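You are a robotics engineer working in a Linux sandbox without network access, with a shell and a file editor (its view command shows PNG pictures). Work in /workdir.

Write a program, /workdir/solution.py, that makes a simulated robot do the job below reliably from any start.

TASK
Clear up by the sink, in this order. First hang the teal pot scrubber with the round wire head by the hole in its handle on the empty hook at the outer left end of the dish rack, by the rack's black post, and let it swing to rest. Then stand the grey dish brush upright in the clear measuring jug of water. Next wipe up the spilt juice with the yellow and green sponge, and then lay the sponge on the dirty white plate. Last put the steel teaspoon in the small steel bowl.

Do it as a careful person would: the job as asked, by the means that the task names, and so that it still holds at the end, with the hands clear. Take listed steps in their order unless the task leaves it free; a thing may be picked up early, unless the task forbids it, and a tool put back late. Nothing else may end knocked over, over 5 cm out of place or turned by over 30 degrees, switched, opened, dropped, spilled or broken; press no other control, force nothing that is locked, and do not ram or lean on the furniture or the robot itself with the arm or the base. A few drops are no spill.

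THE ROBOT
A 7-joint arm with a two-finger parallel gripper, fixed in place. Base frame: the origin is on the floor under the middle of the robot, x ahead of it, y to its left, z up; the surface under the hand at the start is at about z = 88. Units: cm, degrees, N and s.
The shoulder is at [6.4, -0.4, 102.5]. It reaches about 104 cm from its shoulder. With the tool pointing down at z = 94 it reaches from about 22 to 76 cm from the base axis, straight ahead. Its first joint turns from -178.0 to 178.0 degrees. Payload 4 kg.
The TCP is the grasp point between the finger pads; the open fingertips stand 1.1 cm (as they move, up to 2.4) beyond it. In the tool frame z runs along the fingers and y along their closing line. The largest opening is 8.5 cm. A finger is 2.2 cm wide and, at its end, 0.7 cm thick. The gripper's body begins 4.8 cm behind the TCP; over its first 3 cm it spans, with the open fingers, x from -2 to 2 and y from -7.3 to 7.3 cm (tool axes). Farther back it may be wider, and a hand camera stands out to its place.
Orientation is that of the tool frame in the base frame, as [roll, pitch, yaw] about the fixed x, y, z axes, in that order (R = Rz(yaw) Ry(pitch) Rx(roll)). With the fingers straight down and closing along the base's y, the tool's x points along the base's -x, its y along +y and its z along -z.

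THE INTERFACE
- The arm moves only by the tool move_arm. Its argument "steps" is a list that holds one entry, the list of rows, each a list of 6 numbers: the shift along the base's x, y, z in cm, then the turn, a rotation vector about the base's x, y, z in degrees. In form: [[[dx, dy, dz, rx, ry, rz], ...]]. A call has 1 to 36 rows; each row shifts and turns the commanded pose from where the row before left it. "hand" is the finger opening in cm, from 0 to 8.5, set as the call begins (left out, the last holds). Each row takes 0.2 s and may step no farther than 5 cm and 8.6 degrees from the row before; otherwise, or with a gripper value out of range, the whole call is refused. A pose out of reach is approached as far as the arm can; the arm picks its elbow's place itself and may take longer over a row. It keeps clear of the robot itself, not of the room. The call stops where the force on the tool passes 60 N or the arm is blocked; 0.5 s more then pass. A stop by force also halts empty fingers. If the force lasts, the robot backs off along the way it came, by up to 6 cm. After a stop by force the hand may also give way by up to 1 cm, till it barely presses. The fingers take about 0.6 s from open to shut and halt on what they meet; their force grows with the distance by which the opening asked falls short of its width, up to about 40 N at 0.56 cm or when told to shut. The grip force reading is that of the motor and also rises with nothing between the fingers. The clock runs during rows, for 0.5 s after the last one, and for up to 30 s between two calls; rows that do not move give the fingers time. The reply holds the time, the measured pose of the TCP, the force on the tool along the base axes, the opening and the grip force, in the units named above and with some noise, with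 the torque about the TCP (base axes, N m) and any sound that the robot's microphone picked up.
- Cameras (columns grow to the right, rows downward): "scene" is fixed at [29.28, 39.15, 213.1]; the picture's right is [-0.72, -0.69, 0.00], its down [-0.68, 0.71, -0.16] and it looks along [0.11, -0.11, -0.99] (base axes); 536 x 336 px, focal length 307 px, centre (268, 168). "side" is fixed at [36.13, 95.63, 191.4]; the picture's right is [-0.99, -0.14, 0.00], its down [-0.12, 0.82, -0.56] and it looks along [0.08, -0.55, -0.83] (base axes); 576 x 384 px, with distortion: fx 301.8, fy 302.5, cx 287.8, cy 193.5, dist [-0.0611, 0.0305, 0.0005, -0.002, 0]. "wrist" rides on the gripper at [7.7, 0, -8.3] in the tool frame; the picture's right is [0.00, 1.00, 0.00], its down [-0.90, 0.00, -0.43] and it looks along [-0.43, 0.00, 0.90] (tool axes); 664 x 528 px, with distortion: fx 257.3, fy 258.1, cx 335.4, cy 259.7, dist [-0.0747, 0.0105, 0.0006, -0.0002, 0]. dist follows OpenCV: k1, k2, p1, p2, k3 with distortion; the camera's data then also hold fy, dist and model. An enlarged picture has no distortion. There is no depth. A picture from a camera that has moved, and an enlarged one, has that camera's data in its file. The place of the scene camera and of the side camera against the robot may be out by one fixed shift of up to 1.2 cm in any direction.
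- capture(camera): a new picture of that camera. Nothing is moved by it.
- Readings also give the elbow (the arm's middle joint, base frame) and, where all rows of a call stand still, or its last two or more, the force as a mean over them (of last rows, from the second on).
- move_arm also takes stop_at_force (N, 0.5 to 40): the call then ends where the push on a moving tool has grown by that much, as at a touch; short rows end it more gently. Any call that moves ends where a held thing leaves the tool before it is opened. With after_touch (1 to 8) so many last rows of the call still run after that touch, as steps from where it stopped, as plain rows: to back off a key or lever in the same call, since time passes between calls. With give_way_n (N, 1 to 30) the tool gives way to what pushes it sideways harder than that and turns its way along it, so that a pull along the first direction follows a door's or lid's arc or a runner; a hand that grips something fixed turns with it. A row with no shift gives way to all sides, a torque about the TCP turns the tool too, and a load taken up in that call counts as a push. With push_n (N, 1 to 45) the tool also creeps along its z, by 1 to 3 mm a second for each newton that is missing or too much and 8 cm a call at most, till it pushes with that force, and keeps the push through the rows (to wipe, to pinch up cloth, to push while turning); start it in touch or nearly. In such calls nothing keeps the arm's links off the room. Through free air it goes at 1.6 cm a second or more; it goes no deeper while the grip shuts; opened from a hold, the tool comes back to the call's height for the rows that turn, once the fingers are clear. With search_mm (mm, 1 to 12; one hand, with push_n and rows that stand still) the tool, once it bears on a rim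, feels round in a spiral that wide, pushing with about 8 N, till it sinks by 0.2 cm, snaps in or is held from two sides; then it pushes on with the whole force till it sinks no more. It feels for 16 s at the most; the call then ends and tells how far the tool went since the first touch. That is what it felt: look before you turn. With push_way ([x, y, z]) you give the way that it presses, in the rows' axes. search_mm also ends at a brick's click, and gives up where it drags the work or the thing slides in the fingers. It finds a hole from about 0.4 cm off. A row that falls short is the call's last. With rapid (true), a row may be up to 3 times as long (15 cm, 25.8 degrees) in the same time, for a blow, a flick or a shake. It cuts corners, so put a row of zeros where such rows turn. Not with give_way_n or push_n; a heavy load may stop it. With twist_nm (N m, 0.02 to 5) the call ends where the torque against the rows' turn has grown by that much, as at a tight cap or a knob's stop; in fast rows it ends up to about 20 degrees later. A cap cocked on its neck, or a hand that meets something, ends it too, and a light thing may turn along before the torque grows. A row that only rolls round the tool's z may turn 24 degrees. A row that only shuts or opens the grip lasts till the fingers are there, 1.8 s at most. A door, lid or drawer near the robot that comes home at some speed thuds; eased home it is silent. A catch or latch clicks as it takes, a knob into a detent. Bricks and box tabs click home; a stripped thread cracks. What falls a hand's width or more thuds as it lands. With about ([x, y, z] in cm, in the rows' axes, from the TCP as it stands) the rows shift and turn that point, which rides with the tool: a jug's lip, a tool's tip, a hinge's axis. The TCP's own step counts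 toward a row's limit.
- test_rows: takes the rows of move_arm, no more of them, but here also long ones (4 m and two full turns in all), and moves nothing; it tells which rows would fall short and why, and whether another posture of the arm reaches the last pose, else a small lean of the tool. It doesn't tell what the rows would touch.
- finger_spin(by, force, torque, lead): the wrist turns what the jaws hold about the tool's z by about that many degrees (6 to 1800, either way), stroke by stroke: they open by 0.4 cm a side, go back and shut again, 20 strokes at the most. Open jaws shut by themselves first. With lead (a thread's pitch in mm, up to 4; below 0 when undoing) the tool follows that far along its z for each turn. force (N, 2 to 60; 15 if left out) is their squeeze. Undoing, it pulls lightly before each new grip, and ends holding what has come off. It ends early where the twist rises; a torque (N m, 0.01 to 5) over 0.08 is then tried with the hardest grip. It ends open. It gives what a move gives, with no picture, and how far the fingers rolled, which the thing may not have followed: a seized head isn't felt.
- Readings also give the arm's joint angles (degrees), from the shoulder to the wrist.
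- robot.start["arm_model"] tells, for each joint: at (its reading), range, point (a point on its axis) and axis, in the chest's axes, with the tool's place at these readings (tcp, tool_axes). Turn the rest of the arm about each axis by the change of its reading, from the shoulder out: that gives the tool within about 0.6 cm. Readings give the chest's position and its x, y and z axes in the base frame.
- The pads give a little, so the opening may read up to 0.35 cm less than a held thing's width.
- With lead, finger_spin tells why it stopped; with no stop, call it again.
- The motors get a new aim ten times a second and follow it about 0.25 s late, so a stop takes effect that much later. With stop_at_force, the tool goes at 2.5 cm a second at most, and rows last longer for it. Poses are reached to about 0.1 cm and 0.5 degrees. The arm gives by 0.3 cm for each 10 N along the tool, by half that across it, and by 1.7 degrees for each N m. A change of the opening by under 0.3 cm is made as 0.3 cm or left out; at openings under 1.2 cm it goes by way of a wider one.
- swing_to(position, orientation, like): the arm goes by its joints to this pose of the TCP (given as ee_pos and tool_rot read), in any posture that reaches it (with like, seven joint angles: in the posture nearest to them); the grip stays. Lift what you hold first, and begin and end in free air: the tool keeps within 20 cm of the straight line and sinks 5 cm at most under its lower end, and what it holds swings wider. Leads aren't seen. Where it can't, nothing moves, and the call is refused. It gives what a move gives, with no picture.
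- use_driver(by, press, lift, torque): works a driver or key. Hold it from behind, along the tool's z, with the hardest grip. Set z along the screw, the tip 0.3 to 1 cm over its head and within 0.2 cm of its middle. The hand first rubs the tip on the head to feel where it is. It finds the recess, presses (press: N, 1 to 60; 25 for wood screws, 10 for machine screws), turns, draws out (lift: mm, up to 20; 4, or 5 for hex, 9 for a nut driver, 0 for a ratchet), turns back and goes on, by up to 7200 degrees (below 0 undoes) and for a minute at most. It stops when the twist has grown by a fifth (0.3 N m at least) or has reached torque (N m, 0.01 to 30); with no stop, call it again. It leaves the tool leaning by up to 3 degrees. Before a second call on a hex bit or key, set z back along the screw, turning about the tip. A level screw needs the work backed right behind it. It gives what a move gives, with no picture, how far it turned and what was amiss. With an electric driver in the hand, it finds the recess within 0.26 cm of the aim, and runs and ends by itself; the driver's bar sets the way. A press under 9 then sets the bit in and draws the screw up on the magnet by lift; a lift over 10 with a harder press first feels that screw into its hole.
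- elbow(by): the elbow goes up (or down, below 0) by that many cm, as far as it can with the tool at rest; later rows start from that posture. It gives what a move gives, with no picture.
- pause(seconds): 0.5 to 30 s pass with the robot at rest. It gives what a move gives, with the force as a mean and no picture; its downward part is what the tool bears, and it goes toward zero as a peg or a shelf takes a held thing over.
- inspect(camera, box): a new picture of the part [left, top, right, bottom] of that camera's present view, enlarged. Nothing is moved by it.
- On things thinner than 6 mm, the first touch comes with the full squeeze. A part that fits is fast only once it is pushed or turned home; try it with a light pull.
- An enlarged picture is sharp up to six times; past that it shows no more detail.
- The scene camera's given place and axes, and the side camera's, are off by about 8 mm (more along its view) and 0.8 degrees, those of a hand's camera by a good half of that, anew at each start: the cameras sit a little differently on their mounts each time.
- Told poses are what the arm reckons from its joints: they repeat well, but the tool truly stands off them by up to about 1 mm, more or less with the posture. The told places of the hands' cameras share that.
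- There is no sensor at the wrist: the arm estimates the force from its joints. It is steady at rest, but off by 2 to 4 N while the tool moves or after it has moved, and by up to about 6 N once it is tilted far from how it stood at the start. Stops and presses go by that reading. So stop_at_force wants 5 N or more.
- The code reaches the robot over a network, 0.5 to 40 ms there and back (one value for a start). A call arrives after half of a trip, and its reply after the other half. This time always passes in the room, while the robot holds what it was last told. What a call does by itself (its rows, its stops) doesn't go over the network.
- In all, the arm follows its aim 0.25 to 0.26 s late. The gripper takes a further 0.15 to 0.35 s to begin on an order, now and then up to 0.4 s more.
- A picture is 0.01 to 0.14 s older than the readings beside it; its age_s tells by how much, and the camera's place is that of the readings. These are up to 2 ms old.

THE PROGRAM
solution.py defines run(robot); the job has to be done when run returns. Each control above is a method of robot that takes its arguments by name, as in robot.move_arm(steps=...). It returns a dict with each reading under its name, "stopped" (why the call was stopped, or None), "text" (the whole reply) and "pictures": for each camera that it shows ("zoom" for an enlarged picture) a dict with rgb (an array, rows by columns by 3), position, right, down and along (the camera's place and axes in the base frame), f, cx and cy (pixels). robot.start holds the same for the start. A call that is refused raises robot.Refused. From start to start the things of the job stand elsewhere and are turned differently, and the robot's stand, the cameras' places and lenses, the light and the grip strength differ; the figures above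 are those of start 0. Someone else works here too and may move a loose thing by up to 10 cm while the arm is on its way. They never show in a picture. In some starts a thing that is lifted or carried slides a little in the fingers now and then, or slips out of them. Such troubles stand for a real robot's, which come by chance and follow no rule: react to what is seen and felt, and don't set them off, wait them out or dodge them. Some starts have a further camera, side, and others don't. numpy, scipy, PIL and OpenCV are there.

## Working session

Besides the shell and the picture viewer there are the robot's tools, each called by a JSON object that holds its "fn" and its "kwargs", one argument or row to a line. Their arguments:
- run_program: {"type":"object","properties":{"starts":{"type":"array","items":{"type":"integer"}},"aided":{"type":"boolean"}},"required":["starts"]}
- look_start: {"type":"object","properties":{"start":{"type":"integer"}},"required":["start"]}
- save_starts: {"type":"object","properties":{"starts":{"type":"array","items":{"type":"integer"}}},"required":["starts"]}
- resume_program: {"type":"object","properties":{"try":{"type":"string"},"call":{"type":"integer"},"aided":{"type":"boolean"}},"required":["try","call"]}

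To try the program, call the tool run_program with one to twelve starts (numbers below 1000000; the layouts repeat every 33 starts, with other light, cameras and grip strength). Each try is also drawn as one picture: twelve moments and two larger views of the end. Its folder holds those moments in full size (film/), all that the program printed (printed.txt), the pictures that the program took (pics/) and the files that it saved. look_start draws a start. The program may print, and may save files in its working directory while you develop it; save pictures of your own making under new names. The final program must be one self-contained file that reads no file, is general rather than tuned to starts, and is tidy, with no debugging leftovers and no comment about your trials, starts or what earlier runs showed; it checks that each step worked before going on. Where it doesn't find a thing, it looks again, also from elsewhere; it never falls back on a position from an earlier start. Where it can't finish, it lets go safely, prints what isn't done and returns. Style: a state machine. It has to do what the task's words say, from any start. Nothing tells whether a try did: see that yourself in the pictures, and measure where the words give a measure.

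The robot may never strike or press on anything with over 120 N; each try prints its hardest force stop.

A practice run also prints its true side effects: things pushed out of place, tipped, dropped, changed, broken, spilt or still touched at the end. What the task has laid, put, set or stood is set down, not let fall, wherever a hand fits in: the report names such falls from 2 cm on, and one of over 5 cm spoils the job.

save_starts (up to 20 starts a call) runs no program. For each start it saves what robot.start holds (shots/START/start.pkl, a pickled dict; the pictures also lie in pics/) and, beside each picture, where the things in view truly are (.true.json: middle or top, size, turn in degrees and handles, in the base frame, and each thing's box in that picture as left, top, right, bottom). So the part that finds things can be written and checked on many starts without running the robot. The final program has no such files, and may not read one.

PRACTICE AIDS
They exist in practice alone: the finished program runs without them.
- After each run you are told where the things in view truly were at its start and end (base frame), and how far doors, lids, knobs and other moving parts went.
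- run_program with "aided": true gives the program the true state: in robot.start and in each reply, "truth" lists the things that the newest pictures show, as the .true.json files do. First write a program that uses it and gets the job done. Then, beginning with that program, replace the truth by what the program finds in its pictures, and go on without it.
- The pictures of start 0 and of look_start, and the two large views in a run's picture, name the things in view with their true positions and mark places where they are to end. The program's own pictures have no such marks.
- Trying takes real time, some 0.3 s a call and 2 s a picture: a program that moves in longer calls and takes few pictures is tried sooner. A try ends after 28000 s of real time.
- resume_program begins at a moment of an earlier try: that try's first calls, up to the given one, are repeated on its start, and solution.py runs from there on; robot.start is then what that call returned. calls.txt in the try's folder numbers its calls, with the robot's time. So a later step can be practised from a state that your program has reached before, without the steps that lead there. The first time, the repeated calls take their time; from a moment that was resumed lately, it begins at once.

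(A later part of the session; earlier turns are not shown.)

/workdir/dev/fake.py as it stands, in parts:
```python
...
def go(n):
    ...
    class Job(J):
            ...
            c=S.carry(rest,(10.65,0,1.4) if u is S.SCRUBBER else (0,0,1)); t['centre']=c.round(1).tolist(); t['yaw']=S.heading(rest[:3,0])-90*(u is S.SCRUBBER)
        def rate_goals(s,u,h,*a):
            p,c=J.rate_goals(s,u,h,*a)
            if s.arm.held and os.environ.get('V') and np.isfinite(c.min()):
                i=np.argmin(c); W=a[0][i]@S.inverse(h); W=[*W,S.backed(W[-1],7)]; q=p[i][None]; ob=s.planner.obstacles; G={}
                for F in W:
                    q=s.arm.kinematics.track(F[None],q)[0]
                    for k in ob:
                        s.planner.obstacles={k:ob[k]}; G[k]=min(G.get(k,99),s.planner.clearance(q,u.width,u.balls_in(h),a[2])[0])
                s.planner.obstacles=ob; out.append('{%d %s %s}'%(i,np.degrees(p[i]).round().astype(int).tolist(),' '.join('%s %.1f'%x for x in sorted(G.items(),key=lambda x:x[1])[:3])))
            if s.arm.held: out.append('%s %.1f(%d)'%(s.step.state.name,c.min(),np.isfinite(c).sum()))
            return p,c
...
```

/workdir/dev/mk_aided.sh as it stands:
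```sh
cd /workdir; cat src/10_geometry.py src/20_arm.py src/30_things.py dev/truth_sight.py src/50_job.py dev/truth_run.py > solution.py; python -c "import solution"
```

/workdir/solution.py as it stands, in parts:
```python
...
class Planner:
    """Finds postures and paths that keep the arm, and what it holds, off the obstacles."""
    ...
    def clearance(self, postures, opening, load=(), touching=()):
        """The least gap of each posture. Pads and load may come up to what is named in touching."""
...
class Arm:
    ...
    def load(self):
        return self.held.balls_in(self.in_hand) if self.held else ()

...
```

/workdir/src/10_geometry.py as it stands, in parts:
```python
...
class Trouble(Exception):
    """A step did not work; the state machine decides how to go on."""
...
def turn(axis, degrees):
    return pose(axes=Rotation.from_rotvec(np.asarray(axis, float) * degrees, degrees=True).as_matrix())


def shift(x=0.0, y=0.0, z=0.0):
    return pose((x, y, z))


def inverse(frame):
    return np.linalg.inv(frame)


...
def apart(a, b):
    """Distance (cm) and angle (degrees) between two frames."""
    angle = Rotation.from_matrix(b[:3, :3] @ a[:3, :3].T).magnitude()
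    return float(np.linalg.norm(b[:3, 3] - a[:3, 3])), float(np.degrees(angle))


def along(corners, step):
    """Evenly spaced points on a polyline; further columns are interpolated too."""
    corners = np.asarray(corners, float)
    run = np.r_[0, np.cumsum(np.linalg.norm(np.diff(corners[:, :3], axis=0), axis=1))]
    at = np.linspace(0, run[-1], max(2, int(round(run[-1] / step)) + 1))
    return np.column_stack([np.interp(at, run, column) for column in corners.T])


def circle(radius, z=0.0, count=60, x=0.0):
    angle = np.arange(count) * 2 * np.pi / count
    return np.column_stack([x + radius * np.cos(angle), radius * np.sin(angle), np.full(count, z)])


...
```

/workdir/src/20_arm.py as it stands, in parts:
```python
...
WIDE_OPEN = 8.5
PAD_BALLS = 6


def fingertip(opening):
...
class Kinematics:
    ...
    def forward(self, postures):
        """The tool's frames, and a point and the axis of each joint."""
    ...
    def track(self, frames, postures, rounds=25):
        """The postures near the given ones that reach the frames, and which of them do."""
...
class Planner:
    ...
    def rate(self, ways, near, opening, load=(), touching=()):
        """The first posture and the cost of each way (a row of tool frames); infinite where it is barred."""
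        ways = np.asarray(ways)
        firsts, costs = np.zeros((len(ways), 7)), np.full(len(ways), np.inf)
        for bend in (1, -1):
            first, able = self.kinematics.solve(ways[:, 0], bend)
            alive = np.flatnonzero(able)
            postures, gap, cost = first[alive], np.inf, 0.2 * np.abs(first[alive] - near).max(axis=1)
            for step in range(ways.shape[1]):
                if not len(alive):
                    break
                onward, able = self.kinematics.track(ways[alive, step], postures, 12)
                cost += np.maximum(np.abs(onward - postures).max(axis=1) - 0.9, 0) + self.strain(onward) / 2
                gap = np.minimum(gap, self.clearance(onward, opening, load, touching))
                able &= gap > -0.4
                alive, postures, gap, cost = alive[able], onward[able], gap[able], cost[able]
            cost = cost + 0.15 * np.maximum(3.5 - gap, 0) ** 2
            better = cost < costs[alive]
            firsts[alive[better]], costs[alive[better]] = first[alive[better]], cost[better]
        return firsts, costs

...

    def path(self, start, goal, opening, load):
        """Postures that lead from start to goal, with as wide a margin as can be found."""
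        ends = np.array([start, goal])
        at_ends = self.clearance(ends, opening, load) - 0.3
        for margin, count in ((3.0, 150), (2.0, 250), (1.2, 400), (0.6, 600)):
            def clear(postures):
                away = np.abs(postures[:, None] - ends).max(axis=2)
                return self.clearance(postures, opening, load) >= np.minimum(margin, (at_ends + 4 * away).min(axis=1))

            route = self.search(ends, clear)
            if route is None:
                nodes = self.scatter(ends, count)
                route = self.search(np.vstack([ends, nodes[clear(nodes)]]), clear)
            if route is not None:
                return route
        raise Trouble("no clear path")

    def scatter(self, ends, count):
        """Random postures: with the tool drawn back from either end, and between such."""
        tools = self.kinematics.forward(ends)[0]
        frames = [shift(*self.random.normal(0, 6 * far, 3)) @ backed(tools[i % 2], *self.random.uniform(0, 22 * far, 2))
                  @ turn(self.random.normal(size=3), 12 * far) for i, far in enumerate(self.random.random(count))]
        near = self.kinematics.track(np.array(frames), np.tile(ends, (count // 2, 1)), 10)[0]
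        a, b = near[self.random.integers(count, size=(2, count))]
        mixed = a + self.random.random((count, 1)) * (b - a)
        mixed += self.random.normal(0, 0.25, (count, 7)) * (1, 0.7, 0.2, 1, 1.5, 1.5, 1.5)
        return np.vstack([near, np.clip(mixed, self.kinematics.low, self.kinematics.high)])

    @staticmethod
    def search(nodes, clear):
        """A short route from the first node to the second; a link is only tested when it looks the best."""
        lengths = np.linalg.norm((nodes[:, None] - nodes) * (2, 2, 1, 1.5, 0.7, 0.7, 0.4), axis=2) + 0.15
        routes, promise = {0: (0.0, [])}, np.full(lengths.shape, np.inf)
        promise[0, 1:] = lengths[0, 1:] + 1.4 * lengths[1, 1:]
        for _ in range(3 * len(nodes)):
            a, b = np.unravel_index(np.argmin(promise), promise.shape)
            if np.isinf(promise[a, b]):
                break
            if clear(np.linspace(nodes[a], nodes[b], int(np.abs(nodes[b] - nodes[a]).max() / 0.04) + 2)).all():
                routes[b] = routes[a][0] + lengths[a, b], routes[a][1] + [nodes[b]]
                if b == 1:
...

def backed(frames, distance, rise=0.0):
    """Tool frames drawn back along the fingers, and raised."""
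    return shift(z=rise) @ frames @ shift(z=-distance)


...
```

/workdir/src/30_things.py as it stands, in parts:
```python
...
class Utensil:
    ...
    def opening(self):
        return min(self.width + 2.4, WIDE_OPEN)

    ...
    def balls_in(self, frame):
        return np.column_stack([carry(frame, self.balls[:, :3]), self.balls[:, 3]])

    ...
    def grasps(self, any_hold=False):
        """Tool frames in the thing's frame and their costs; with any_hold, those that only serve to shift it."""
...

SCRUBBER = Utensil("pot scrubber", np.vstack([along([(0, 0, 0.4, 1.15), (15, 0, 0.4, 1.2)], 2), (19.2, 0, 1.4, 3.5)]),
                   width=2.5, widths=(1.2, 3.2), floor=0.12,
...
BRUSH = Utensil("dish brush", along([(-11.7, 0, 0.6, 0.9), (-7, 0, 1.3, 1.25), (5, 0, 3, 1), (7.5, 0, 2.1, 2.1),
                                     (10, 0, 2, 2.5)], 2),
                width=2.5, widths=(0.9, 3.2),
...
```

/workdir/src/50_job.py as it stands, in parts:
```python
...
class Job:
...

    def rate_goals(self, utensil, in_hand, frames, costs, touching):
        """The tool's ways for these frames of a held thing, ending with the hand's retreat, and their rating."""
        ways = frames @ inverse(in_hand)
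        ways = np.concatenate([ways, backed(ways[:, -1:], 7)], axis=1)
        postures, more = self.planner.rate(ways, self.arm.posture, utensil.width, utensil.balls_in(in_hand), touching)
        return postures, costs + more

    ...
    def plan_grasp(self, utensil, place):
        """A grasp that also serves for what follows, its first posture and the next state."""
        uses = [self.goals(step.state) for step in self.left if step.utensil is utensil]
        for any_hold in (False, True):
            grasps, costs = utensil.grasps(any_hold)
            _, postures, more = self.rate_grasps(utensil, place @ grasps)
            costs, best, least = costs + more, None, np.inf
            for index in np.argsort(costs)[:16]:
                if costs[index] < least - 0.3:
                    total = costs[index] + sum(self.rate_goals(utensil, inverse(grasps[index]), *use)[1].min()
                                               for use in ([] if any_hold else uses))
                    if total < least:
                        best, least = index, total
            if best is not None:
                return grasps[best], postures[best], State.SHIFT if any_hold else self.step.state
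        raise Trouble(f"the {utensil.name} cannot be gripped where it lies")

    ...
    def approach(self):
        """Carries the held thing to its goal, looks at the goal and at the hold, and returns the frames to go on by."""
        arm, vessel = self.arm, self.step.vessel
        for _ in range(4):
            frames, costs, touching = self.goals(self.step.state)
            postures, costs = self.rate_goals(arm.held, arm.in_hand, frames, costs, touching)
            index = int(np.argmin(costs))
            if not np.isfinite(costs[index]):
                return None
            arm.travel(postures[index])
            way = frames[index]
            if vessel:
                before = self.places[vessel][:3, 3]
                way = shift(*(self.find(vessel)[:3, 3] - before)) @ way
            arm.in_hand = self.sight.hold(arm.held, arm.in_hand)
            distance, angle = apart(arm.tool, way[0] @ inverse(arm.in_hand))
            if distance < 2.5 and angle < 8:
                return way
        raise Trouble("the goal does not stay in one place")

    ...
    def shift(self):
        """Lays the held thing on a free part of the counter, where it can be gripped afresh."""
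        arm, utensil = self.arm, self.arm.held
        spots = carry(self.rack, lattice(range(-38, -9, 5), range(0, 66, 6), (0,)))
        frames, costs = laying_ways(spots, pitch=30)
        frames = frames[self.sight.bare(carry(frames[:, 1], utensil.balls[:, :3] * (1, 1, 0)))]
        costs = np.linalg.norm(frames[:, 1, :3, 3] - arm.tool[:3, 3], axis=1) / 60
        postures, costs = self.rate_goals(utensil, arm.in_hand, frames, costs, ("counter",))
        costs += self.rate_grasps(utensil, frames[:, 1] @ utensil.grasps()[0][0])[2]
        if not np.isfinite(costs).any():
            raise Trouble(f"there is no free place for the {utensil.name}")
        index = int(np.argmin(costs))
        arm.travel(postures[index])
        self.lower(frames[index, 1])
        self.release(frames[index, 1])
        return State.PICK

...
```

```bash
cd /workdir && pkill -9 -f dev/fake.py; cat > dev/dbg_path.py <<'E'
import sys; sys.path[:0]=['/workdir','/workdir/dev']
import fake, solution as S, numpy as np, pickle, time, copy
P=S.Planner.path; cases=[]
def path(s,a,b,o,l):
    cases.append((copy.deepcopy(s),a,b,o,l)); return [b]
S.Planner.path=path
for n in map(int,sys.argv[1:]):
    k=len(cases); fake.go(n); print(n,k,len(cases),flush=True)
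pickle.dump(cases,open('/tmp/cases.pkl','wb'))
E
timeout 400 python dev/dbg_path.py 28 10 0 6 19 31 24 | cut -c1-200
cat > dev/dbg2.py <<'E'
import sys; sys.path[:0]=['/workdir']
import solution as S, numpy as np, pickle, time
C=pickle.load(open('/tmp/cases.pkl','rb'))
for i in map(int,sys.argv[1:]):
    p,a,b,o,l=C[i]; Q=np.linspace(a,b,15); ob=p.obstacles; print(i,np.degrees(a).round(),np.degrees(b).round())
    for k in ob:
        p.obstacles={k:ob[k]}; c=p.clearance(Q,o,l)
        if c.min()<3: print('  ',k,c.round(0).astype(int))
    p.obstacles=ob; t=time.time(); p.clearance(np.linspace(a,b,50),o,l); print('  t',time.time()-t)
E
python dev/dbg2.py 4 5
```

```text
--- 28
 lay@145 check@156 pick@158 put@170 check@184 park@186 cpu 7
[t0 l0 s1 0.5] HANG 2.0(6) [t38 l-6 s0 1.2] STAND 0.8(26) [t0 l6 s1 0.3] WIPE 0.1(24) LAY 0.3(10) [t0 l0 s1 0.2] PUT 1.3(17)
28 0 18
--- 10
 lay@168 check@180 pick@184 put@194 check@206 park@208 cpu 5
[t0 l0 s1 0.5] HANG 2.0(6) [t38 l0 s0 1.1] STAND 0.9(51) [t0 l0 s0 0.3] WIPE 0.1(24) LAY 0.3(24) [t-15 l0 s0 0.1] PUT 1.3(16)
10 18 36
--- 0
 lay@143 check@156 pick@158 put@170 check@186 park@190 cpu 8
[t0 l0 s1 0.5] HANG 2.0(6) [t38 l0 s0 1.8] STAND 1.4(23) [t-15 l0 s1 0.1] WIPE 0.1(24) LAY 0.3(9) [t0 l0 s1 0.5] PUT 1.4(14)
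0 36 54
--- 6
  moved dish brush [71.2 50.3] [42.  14.2] 96.95227332055154
 lay@193 check@204 pick@211 put@222 check@238 park@244 cpu 7
[t0 l0 s1 0.5] HANG 2.1(6) [t-30 l9 s1 0.4] STAND 0.6(90) [t45 l0 s0 0.7] STAND 1.4(21) [t-25 l0 s0 0.3] WIPE 0.2(17) LAY 0.2(14) [t0 l0 s1 0.2] PUT 1.5(16)
6 54 74
--- 19
 lay@154 check@165 pick@168 put@180 check@193 park@195 cpu 6
[t0 l0 s1 0.5] HANG 2.0(6) [t38 l0 s0 1.1] STAND 1.5(34) [t-15 l0 s1 0.1] WIPE 0.1(24) LAY 0.2(5) [t15 l0 s1 0.3] PUT 1.9(13)
19 74 92
--- 31
 lay@147 check@158 pick@165 put@177 check@192 park@198 cpu 7
[t0 l0 s1 0.5] HANG 2.0(6) [t38 l6 s0 0.4] STAND 2.9(8) [t-35 l0 s0 0.2] WIPE 0.2(14) LAY 0.3(11) [t0 l0 s0 0.3] PUT 2.0(2)
31 92 110
--- 24
 lay@153 check@167 pick@174 put@189 check@206 park@209 cpu 7
[t-8 l0 s1 0.5] HANG 1.7(6) [t38 l-6 s0 1.1] STAND 2.2(9) [t-15 l0 s0 0.3] WIPE 0.1(10) LAY 0.4(7) [t-15 l0 s0 0.4] PUT 1.6(4)
24 110 128
4 [-49.  27. -15. 104. -28. -23.  29.] [ -27.   14.    0.   98.   -0.   68. -108.]
   shelf [ 3  4  5  7  9 11 13 15 17 18 18 18 18 18 18]
   measuring jug [ 6  6  4  3  2  0 -1  0  2  4  3  4  5  7  8]
   clutter [ 7  5  2  1  2  3  3  4  6  9 11 13 15 18 18]
  t 0.004097938537597656
5 [ -27.   14.    0.   98.   -0.   68. -108.] [ -35.   33.    0.   89.  123.   20. -131.]
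   shelf [18 18 18 18 18 15 12  9  6  4  2  0 -2 -1  1]
   measuring jug [ 8  4  1 -1 -4 -4 -4 -2  1  3  5  7  9  9  9]
   hook [18 18 18 18 18 18 18 18 18 16 14 10  7  4  2]
  t 0.004183769226074219
```

```bash
cd /workdir && python - <<'E'
s=open('src/20_arm.py').read()
old=s[s.index('    def path('):s.index('def backed(')]
new='''    def path(self, start, goal, opening, load):
        """Postures that lead from start to goal, with as wide a margin as can be found."""
        ends = np.array([start, goal])
        at_ends = self.clearance(ends, opening, load) - 0.4

        def advance(a, b):
            """The postures from a toward b, as far as they keep the margin, and whether that is all the way."""
            postures = np.linspace(a, b, int(np.abs(b - a).max() / 0.04) + 2)[1:]
            away = np.maximum(np.linalg.norm((postures[:, None] - ends) * LEVER, axis=2) - 0.1, 0)
            good = self.clearance(postures, opening, load) >= np.minimum(margin, (at_ends + margin * away).min(axis=1))
            return postures[np.logical_and.accumulate(good)], good.all()

        for margin, count in ((3.0, 200), (2.0, 400), (1.0, 800)):
            if advance(start, goal)[1]:
                return [goal]
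            rough = self.grow(ends, self.scatter(ends, count // 2), advance)
            if rough is not None:
                for _ in range(3):
                    rough, smooth = along(rough, 0.15, LEVER)[::-1], []
                    while len(rough) > 1:
                        smooth.append(rough[0])
                        rough = rough[next(i for i in range(len(rough) - 1, 0, -1)
                                           if i == 1 or advance(rough[0], rough[i])[1]):]
                    rough = [*smooth, rough[0]]
                return rough[-2::-1]
        raise Trouble("no clear path")

    def scatter(self, ends, count):
        """Random postures: with the tool drawn back from either end, and between such."""
        tools, random = self.kinematics.forward(ends)[0], self.random
        frames = [shift(*random.normal(0, 6, 3)) @ backed(tools[i % 2], *random.uniform(0, 20, 2))
                  @ turn(random.normal(size=3), 15) for i in range(count)]
        near = self.kinematics.track(np.array(frames), np.tile(ends, (count // 2, 1)), 10)[0]
        a, b = near[random.integers(count, size=(2, count))]
        mixed = a + random.random((count, 1)) * (b - a) + random.normal(0, 0.25, (count, 7)) / LEVER
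        mixed[:, 2] /= 2
        return random.permutation(np.vstack([near, np.clip(mixed, self.kinematics.low, self.kinematics.high)]))

    @staticmethod
    def grow(ends, aims, advance):
        """Grows a tree of postures from each end toward the aims, and returns a route once they meet."""
        trees = [[[end]] for end in ends]
        for count, aim in enumerate(aims):
            routes = {}
            for side in (count % 2, 1 - count % 2):
                tips = np.array([route[-1] for route in trees[side]])
                route = trees[side][int(np.argmin(np.linalg.norm((tips - aim) * LEVER, axis=1)))]
                postures, whole = advance(route[-1], aim)
                if not len(postures):
                    break
                aim = postures[-1 if whole else len(postures) * 2 // 3]
                routes[side] = route + [aim]
                trees[side].append(routes[side])
            else:
                if whole:
                    return routes[0] + routes[1][-2::-1]
        return None


'''
s=s.replace(old,new)
s=s.replace("PAD_BALLS = 6\n","PAD_BALLS = 6\nLEVER = np.array([2, 2, 1.5, 1.5, 0.8, 1.0, 0.4])\n")
open('src/20_arm.py','w').write(s)
s=open('src/10_geometry.py').read()
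old=s[s.index('def along('):s.index('def circle(')]
new='''def along(corners, step, weights=1.0):
    """The corners of a polyline, with points between them at most a step apart."""
    corners = np.asarray(corners, float)
    pieces = [np.linspace(a, b, int(np.linalg.norm((b - a) * weights) / step) + 1, endpoint=False)
              for a, b in zip(corners, corners[1:])]
    return np.vstack([*pieces, corners[-1]])


'''
s=s.replace(old,new); open('src/10_geometry.py','w').write(s)
E
sh dev/mk_aided.sh; cat > dev/dbg3.py <<'E'
import sys; sys.path[:0]=['/workdir']
import solution as S, numpy as np, pickle, time
C=pickle.load(open('/tmp/cases.pkl','rb')); tot=0
for i,(p,a,b,o,l) in enumerate(C):
    if i%2!=int(sys.argv[1]): continue
    t=time.time()
    try: r=[a]+list(p.path(a,b,o,l))
    except S.Trouble: print(i,'FAIL %.1f'%(time.time()-t),p.clearance(np.array([a,b]),o,l).round(1),flush=True); continue
    t=time.time()-t; tot+=t; assert np.allclose(r[-1],b)
    L=sum(np.abs(y-x).max() for x,y in zip(r,r[1:]))/np.abs(b-a).max()
    if t>1.5 or L>1.6: Q=S.along(r,0.05); print(i,'%.1fs n%d L%.1f'%(t,len(r)-1,L),'ends',p.clearance(np.array([a,b]),o,l).round(1),'min %.1f'%p.clearance(Q,o,l).min(),flush=True)
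print(tot)
E
(timeout 300 python dev/dbg3.py 0 > /tmp/a.txt 2>&1 & timeout 300 python dev/dbg3.py 1 > /tmp/b.txt 2>&1; wait); cat /tmp/a.txt /tmp/b.txt
```

```text
62 2.0s n3 L1.1 ends [3.1 7. ] min 3.1
82 7.5s n3 L1.0 ends [4.9 8.9] min 1.2
108 2.1s n4 L1.5 ends [1.1 2.4] min 1.1
19.845293760299683
15 3.3s n4 L1.7 ends [9.1 1.8] min 1.7
41 1.8s n3 L1.0 ends [3.7 0.8] min 0.8
45 0.2s n2 L1.8 ends [6.  7.2] min 3.3
51 8.4s n3 L1.8 ends [2.2 1.8] min 1.1
63 FAIL 13.0 [7.  3.6]
71 5.4s n5 L1.1 ends [3.2 1.8] min 1.1
79 1.8s n3 L1.0 ends [3.7 0.8] min 0.8
89 3.4s n5 L1.5 ends [3.1 0.7] min 0.7
97 1.8s n3 L1.0 ends [5.5 0.8] min 0.8
107 1.9s n3 L1.8 ends [2.8 0.7] min 0.7
41.143646240234375
```

```bash
cd /workdir && python dev/dbg2.py 63 82 51 15
```

```text
63 [-30.  24.  -1. 106. 141. -79. -44.] [  -6.   32.   -0.   27.  -14.   99. -151.]
   wall [17 18 18 12  5  2  4  8 13 17 18 18 18 18 18]
   shelf [17 18 11  3 -2 -3 -3 -3 -3 -3 -2 -2 -2 -1  4]
   hanging utensils [17 18 17  2  1  5  9 11 12 10 10 13 15 18 18]
   tap [17 18 18 14  9  6  6  7  7  6  3 -2  3 15 18]
   measuring jug [ 7 -1  0  7 16 18 18 18 18 18 18 18 16  5  4]
   clutter [17  6  1  6 14 18 18 18 18 18 18 18 18 18 16]
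   hook [17 18 17  0 11 18 18 18 18 18 18 18 18 18 18]
   pot scrubber [17 18 13  0 13 18 18 18 18 18 18 18 18 18 18]
  t 0.00902557373046875
82 [ -5.  22.   3.  74. 144. -77.  63.] [  4.  15.   0.  54. -10.  99.  39.]
   cupboard [11 10  9  8  5  1 -2 -2 -1  2  3  5  7  9 10]
   shelf [ 6 -1 -2 -4 -4 -4 -4 -4 -4 -3 -2 -2  0  6 11]
  t 0.006479501724243164
51 [60. 18.  0. 92. -0. 69. 43.] [  -4.   34.   -1.   87. -104.  -12.   56.]
   mast head [ 2  3  4  6  7  8 10 11 13 14 16 17 18 18 18]
   shelf [18 18 18 18 18 18 18 18 16 12  6  1 -1  0  2]
   hanging utensils [18 18 18 18 18 18 18 18 18 18 17 10  3  0  2]
   clutter [18 18 18 18 16 12  7  4  2 -1 -2 -1  5 10 17]
   pot scrubber [18 18 18 18 18 18 18 18 18 18 13  6  0  1  8]
   dish brush [18 18 18 18 18 18 18 16 12  8  5  3  4  7 11]
  t 0.00758814811706543
15 [ 8. 19.  0. 92. -0. 70. 36.] [-61.  48.   0.  60. -61.  46. 124.]
   shelf [18 18 18 18 18 18 18 17 13  9  6  4  2  2  2]
   steel bowl [18 18 18 18 18 18 18 18 18 18 18 14  7  2  6]
   clutter [18 18 18 18 16 12  7  3  0 -2 -1 -1 -1  6 11]
  t 0.00795125961303711
```

```bash
cd /workdir && python - <<'E'
s=open('src/20_arm.py').read()
old=s[s.index('        mixed = a + random'):s.index('    @staticmethod\n    def grow')]
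new='''        spread = random.uniform(0.1, 1, (count, 1)) * (0.7, 0.35, 0.15, 0.6, 0.5, 0.5, 0.6)
        mixed = a + random.random((count, 1)) * (b - a) + random.normal(0, spread)
        return random.permutation(np.vstack([near, np.clip(mixed, self.kinematics.low, self.kinematics.high)]))

'''
s=s.replace(old,new)
s=s.replace("0.2 * np.abs(first[alive] - near).max(axis=1)","0.25 * np.abs(first[alive] - near).max(axis=1)")
open('src/20_arm.py','w').write(s)
s=open('src/50_job.py').read()
s=s.replace("def rate_goals(self, utensil, in_hand, frames, costs, touching):","def rate_goals(self, utensil, in_hand, near, frames, costs, touching):")
s=s.replace("self.planner.rate(ways, self.arm.posture, utensil.width, utensil.balls_in(in_hand), touching)","self.planner.rate(ways, near, utensil.width, utensil.balls_in(in_hand), touching)")
s=s.replace("""                    total = costs[index] + sum(self.rate_goals(utensil, inverse(grasps[index]), *use)[1].min()
                                               for use in ([] if any_hold else uses))""","""                    total = costs[index] + sum(
                        self.rate_goals(utensil, inverse(grasps[index]), postures[index], *use)[1].min()
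                        for use in ([] if any_hold else uses))""")
s=s.replace("self.rate_goals(arm.held, arm.in_hand, frames","self.rate_goals(arm.held, arm.in_hand, arm.posture, frames").replace("self.rate_goals(utensil, arm.in_hand, frames","self.rate_goals(utensil, arm.in_hand, arm.posture, frames")
open('src/50_job.py','w').write(s)
s=open('src/30_things.py').read()
s=s.replace("min(self.width + 2.4, WIDE_OPEN)","min(self.width + 2.0, WIDE_OPEN)")
s=s.replace("(15, 0, 0.4, 1.2)], 2)","(15, 0, 0.4, 1.2)], 2.2)").replace("(10, 0, 2, 2.5)], 2)","(10, 0, 2, 2.5)], 2.7)")
open('src/30_things.py','w').write(s)
s=open('dev/fake.py').read()
s=s.replace("def rate_goals(s,u,h,*a):\n            p,c=J.rate_goals(s,u,h,*a)","def rate_goals(s,u,h,near,*a):\n            p,c=J.rate_goals(s,u,h,near,*a)")
open('dev/fake.py','w').write(s)
E
sh dev/mk_aided.sh; (timeout 250 python dev/dbg3.py 0 > /tmp/a.txt 2>&1 & timeout 250 python dev/dbg3.py 1 > /tmp/b.txt 2>&1; wait); cat /tmp/a.txt /tmp/b.txt
```

```text
62 1.6s n3 L1.5 ends [3.1 7. ] min 3.1
82 2.3s n2 L1.1 ends [4.9 8.9] min 2.4
9.659561395645142
15 3.2s n3 L1.7 ends [9.1 1.8] min 1.8
41 1.9s n3 L1.0 ends [3.7 0.8] min 0.8
51 4.8s n4 L1.3 ends [2.2 1.8] min 1.0
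63 2.6s n4 L1.7 ends [7.  3.6] min 3.0
71 3.4s n4 L1.0 ends [3.2 1.8] min 1.0
79 1.9s n4 L1.0 ends [3.7 0.8] min 0.8
89 1.8s n2 L2.0 ends [3.1 0.7] min 0.7
115 2.0s n3 L1.0 ends [3.6 1.5] min 1.4
117 0.3s n3 L1.7 ends [3.6 0.9] min 0.9
31.0624897480011
```

{"fn": "run_program", "kwargs": {
  "starts": [0,4,6],
  "aided": true
}}

```text
start 0: the program ran to its end; ended at 273 s after 163 calls; force stops 0; side effects: none; picture: runs/017_start0/film.png
truly, at the start (base frame, cm): pot scrubber middle [36.5, 17.9, 89.4], turned 0.0 degrees; can opener hook top [86.0, 8.0, 116.7], turned -90.0 degrees; dish brush middle [62.5, 47.2, 90.0], turned 1.0 degrees; sponge middle [55.0, 39.5, 89.6]; lunch plate middle [35.2, 64.2, 89.0], turned -67.0 degrees; teaspoon middle [28.4, 32.8, 88.7], turned -78.0 degrees; steel bowl middle [81.5, -5.0, 90.7], turned -90.0 degrees; plastic beaker middle [64.5, 29.6, 97.7], turned -90.0 degrees
truly, at the end (base frame, cm): pot scrubber middle [85.3, 8.1, 105.4], turned 85.0 degrees; can opener hook top [86.0, 8.0, 116.7], turned -90.0 degrees; dish brush middle [58.5, 4.8, 99.8], turned -85.0 degrees; sponge middle [35.3, 64.2, 90.2]; lunch plate middle [35.2, 64.2, 89.0], turned -67.0 degrees; teaspoon middle [81.9, -3.0, 91.2], turned -82.0 degrees; steel bowl middle [81.6, -5.0, 90.7], turned -90.0 degrees; measuring jug middle [56.9, 1.7, 95.2], turned -157.0 degrees; rice bowl middle [79.6, -1.9, 128.1], turned -66.0 degrees; patterned bowl middle [79.6, -5.9, 127.3], turned 94.0 degrees; marbled dish middle [80.3, -11.8, 128.6], turned 96.0 degrees; salt spoon middle [72.1, 20.7, 97.6], turned -115.0 degrees
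truly, parts that move: cutlery drawer slides from 0 (shut) to 420 (open) mm: 0 at the start, 0 to 0 on the way, 0 at the end; utensil drawer slides from 0 (shut) to 420 (open) mm: 0 at the start, 0 to 0 on the way, 0 at the end; tea drawer slides from 0 (shut) to 420 (open) mm: 0 at the start, 0 to 0 on the way, 0 at the end; tap spout turns from 0 (shut) to 35 (open) degrees: 0 at the start, 0 to 0 on the way, 0 at the end
  rests dish brush [58.5, 4.8, 99.8] 70
  slid sponge [-0.  -0.   0.4]
  slid sponge [0.  0.  0.4]
  rests sponge [35.3, 64.2, 90.2] None
  STOPPED stopped in row 4: the held thing left the tool; the commanded pose is now the measured one [27.56, 36.74, 93.93] 202.4
pick: the teaspoon slipped out of the fingers
  STOPPED the held thing left the tool; the commanded pose is now the measured one [43.42, 35.56, 104.12] 224.8
put: the teaspoon slipped out of the fingers
  moved teaspoon [29.  32.9] [44.  41.4] 227.4
  rests teaspoon [81.9, -3.0, 91.2] 160
survey@0 find_hook@15 pick@26 hang@48 check@74 pick@77 stand@96 check@124 pick@129 wipe@143 check@167 lay@171 check@185 pick@188 recover@202 pick@205 put@218 recover@225 pick@227 put@241 check@261 park@265 cpu 20

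start 4: the program ran to its end; ended at 280 s after 167 calls; force stops 0; side effects: none; picture: runs/017_start4/film.png
truly, at the start (base frame, cm): pot scrubber middle [31.5, -7.1, 89.4], turned 0.0 degrees; can opener hook top [81.0, -17.0, 116.7], turned -90.0 degrees; dish brush middle [59.6, 40.7, 90.0], turned 107.0 degrees; sponge middle [56.5, 17.8, 89.6]; lunch plate middle [36.1, 35.1, 89.0], turned -163.0 degrees; teaspoon middle [23.3, 8.5, 88.7], turned -97.0 degrees; steel bowl middle [76.5, -30.0, 90.7], turned -90.0 degrees; measuring jug middle [51.8, -11.8, 95.2], turned 83.0 degrees; plastic beaker middle [59.5, 4.6, 97.7], turned -90.0 degrees; salt spoon middle [67.1, -4.3, 97.6], turned -115.0 degrees; salt jar lid middle [67.1, -4.3, 98.3], turned -90.0 degrees; plastic beaker middle [59.5, 4.6, 94.3], turned -90.0 degrees; rice bowl middle [74.6, -26.9, 128.1], turned -66.0 degrees; sugar jar lid middle [66.7, 2.7, 98.1], turned -90.0 degrees; patterned bowl middle [74.6, -30.9, 127.3], turned 94.0 degrees; salt jar middle [67.1, -4.3, 93.2], turned -90.0 degrees
truly, at the end (base frame, cm): pot scrubber middle [80.7, -17.1, 105.3], turned 91.0 degrees; can opener hook top [81.0, -17.0, 116.7], turned -90.0 degrees; dish brush middle [51.5, -10.2, 99.1], turned -90.0 degrees; sponge middle [36.2, 35.2, 90.2]; lunch plate middle [36.1, 35.1, 89.0], turned -163.0 degrees; teaspoon middle [76.4, -26.5, 92.0], turned -93.0 degrees; steel bowl middle [76.5, -30.0, 90.7], turned -90.0 degrees; measuring jug middle [51.8, -11.8, 95.2], turned 83.0 degrees; rice bowl middle [74.6, -26.9, 128.1], turned -66.0 degrees; patterned bowl middle [74.6, -30.9, 127.3], turned 94.0 degrees; marbled dish middle [75.3, -36.8, 128.6],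 turned 96.0 degrees; salt spoon middle [67.1, -4.3, 97.6], turned -115.0 degrees; salt jar lid middle [67.1, -4.3, 98.3], turned -90.0 degrees; plastic beaker middle [59.5, 4.6, 97.7], turned -90.0 degrees
truly, parts that move: cutlery drawer slides from 0 (shut) to 420 (open) mm: 0 at the start, 0 to 0 on the way, 0 at the end; utensil drawer slides from 0 (shut) to 420 (open) mm: 0 at the start, 0 to 0 on the way, 0 at the end; spray bottle trigger turns from 0 (shut) to 20 (open) degrees: -0 at the start, -0 to -0 on the way, -0 at the end; kettle switch turns from 0 (shut) to 14 (open) degrees: 0 at the start, 0 to 0 on the way, 0 at the end; kettle lid turns from 0 (shut) to 82 (open) degrees: -0 at the start, -0 to -0 on the way, -0 at the end; tea drawer slides from 0 (shut) to 420 (open) mm: 0 at the start, 0 to 0 on the way, 0 at the end; tap spout turns from 0 (shut) to 35 (open) degrees: 0 at the start, 0 to 0 on the way, 0 at the end
  moved dish brush [59.6 40.7] [52.  42.2] 111.0
pick: the fingers missed the dish brush
  moved dish brush [51.9 42.2] [54.8 49.6] 128.1
  rests dish brush [51.5, -10.2, 99.1] 122
  slid sponge [0.  0.  0.4]
  slid sponge [-0.   0.   0.4]
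  rests sponge [36.2, 35.2, 90.2] None
  rests teaspoon [76.4, -26.5, 92.0] 31
survey@0 find_hook@16 pick@28 hang@46 check@76 pick@80 shift@100 pick@113 recover@124 pick@128 stand@140 check@165 pick@174 wipe@191 check@216 lay@218 check@231 pick@233 put@248 check@270 park@272 cpu 11

start 6: the program ran to its end; ended at 313 s after 181 calls; force stops 0; side effects: none; picture: runs/017_start6/film.png
truly, at the start (base frame, cm): pot scrubber middle [41.5, 12.9, 89.4], turned 0.0 degrees; can opener hook top [91.0, 3.0, 116.7], turned -90.0 degrees; dish brush middle [71.2, 50.3, 90.0], turned -94.0 degrees; sponge middle [60.7, 54.1, 89.6]; lunch plate middle [40.9, 52.9, 89.0], turned 171.0 degrees; teaspoon middle [33.0, 27.0, 88.7], turned -96.0 degrees; steel bowl middle [86.5, -10.0, 90.7], turned -90.0 degrees
truly, at the end (base frame, cm): pot scrubber middle [90.7, 3.0, 105.3], turned 91.0 degrees; can opener hook top [91.0, 3.0, 116.7], turned -90.0 degrees; dish brush middle [62.4, -0.2, 99.2], turned -35.0 degrees; sponge middle [40.9, 53.0, 90.2]; lunch plate middle [40.9, 52.9, 89.0], turned 171.0 degrees; teaspoon middle [85.9, -6.3, 92.0], turned -109.0 degrees; steel bowl middle [86.5, -10.0, 90.7], turned -90.0 degrees; measuring jug middle [63.5, -2.2, 95.2], turned -158.0 degrees; patterned bowl middle [84.6, -10.9, 127.3], turned 94.0 degrees; marbled dish middle [85.3, -16.8, 128.6], turned 96.0 degrees; rice bowl middle [84.6, -6.9, 128.1], turned -66.0 degrees
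truly, parts that move: cutlery drawer slides from 0 (shut) to 420 (open) mm: 0 at the start, 0 to 0 on the way, 0 at the end; utensil drawer slides from 0 (shut) to 420 (open) mm: 0 at the start, 0 to 0 on the way, 0 at the end; spray bottle trigger turns from 0 (shut) to 20 (open) degrees: -0 at the start, -0 to -0 on the way, -0 at the end; kettle switch turns from 0 (shut) to 14 (open) degrees: 0 at the start, 0 to 0 on the way, 0 at the end; tap spout turns from 0 (shut) to 35 (open) degrees: 0 at the start, 0 to 0 on the way, 0 at the end
  moved dish brush [71.2 50.3] [47.  20.2] 109.0
  rests dish brush [62.4, -0.2, 99.2] 112
  slid sponge [ 0.1 -0.1  0.4]
  slid sponge [ 0.1 -0.1  0.4]
  rests sponge [40.9, 53.0, 90.2] None
  STOPPED the held thing left the tool; the commanded pose is now the measured one [40.0, 33.23, 103.26] 247.1
put: the teaspoon slipped out of the fingers
  moved teaspoon [33. 27.] [40.5 28.1] 249.7
  STOPPED stopped in row 8: the held thing left the tool; the commanded pose is now the measured one [39.5, 24.17, 100.19] 263.0
pick: the teaspoon slipped out of the fingers
  moved teaspoon [40.5 28.1] [40.  25.5] 265.9
  rests teaspoon [85.9, -6.3, 92.0] 32
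survey@0 find_hook@14 pick@25 hang@45 check@72 pick@75 shift@95 pick@111 stand@134 check@161 pick@167 wipe@184 check@210 lay@213 check@226 pick@229 put@243 recover@247 pick@250 recover@263 pick@266 put@279 check@300 park@310 cpu 19
```

```bash
cd /workdir && ls && ls src dev runs && wc -l src/* && cat src/10_geometry.py
```

```text
dev
pics
runs
shots
solution.py
src
start0
view
dev:
calib.py
dbg2.py
dbg3.py
dbg_path.py
fake.py
geo.py
lib0.py
mech.py
mech2.py
mk_aided.sh
mont.py
room.py
show.py
survey_run.py
truth_run.py
truth_sight.py

runs:
003_start0
004_start0
005_start0
006_start0
007_start0
008_start0
009_start0
010_start0
011_start0
012_start0
012_start20
012_start4
013_start4
014_start0
015_start0
015_start16
015_start17
015_start18
015_start8
016_start0
016_start16
016_start17
017_start0
017_start4
017_start6

src:
10_geometry.py
20_arm.py
30_things.py
50_job.py
  104 src/10_geometry.py
  338 src/20_arm.py
  177 src/30_things.py
  455 src/50_job.py
 1074 total
import itertools
from dataclasses import dataclass
from enum import Enum, auto
from functools import cached_property

import cv2
import numpy as np
from scipy import ndimage
from scipy.spatial.transform import Rotation

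COUNTER = 88.0
X, Y, Z = np.eye(3)


class Trouble(Exception):
    """A step did not work; the state machine decides how to go on."""


# ---------------------------------------------------------------- geometry

def unit(v):
    v = np.asarray(v, float)
    return v / np.maximum(np.linalg.norm(v, axis=-1, keepdims=True), 1e-9)


def pose(position=(0, 0, 0), axes=np.eye(3)):
    frame = np.eye(4)
    frame[:3, :3], frame[:3, 3] = axes, position
    return frame


def turn(axis, degrees):
    return pose(axes=Rotation.from_rotvec(np.asarray(axis, float) * degrees, degrees=True).as_matrix())


def shift(x=0.0, y=0.0, z=0.0):
    return pose((x, y, z))


def inverse(frame):
    return np.linalg.inv(frame)


def carry(frame, points):
    """The points of a frame (or of a stack of frames) in the outer axes."""
    points = np.asarray(points, float)
    if points.ndim == 1:
        return frame[..., :3, :3] @ points + frame[..., :3, 3]
    return points @ np.swapaxes(frame[..., :3, :3], -1, -2) + frame[..., None, :3, 3]


def heading(v):
    return float(np.degrees(np.arctan2(v[1], v[0])))


def wrap(degrees):
    return (degrees + 180) % 360 - 180


def between(a, b, share):
    """The frame so far along the straight way from a to b."""
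    swing = Rotation.from_matrix(b[:3, :3] @ a[:3, :3].T).as_rotvec()
    return pose(a[:3, 3] + share * (b[:3, 3] - a[:3, 3]),
                Rotation.from_rotvec(share * swing).as_matrix() @ a[:3, :3])


def apart(a, b):
    """Distance (cm) and angle (degrees) between two frames."""
    angle = Rotation.from_matrix(b[:3, :3] @ a[:3, :3].T).magnitude()
    return float(np.linalg.norm(b[:3, 3] - a[:3, 3])), float(np.degrees(angle))


def along(corners, step, weights=1.0):
    """The corners of a polyline, with points between them at most a step apart."""
    corners = np.asarray(corners, float)
    pieces = [np.linspace(a, b, int(np.linalg.norm((b - a) * weights) / step) + 1, endpoint=False)
              for a, b in zip(corners, corners[1:])]
    return np.vstack([*pieces, corners[-1]])


def circle(radius, z=0.0, count=60, x=0.0):
    angle = np.arange(count) * 2 * np.pi / count
    return np.column_stack([x + radius * np.cos(angle), radius * np.sin(angle), np.full(count, z)])


def lattice(*ranges):
    return np.array(list(itertools.product(*ranges)), float)


def climb(score, start, steps, rounds=5):
    """Pattern search for the greatest score, which rates a stack of parameter rows."""
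    moves = lattice(*[(0, -1, 1)] * len(start))
    best, steps = np.array(start, float), np.array(steps, float)
    for _ in range(rounds):
        for _ in range(12):
            rated = score(best + moves * steps)
            pick = int(np.argmax(rated))
            best = best + moves[pick] * steps
            if pick == 0:
                break
        steps = steps / 2
    return best, float(rated[pick])
```

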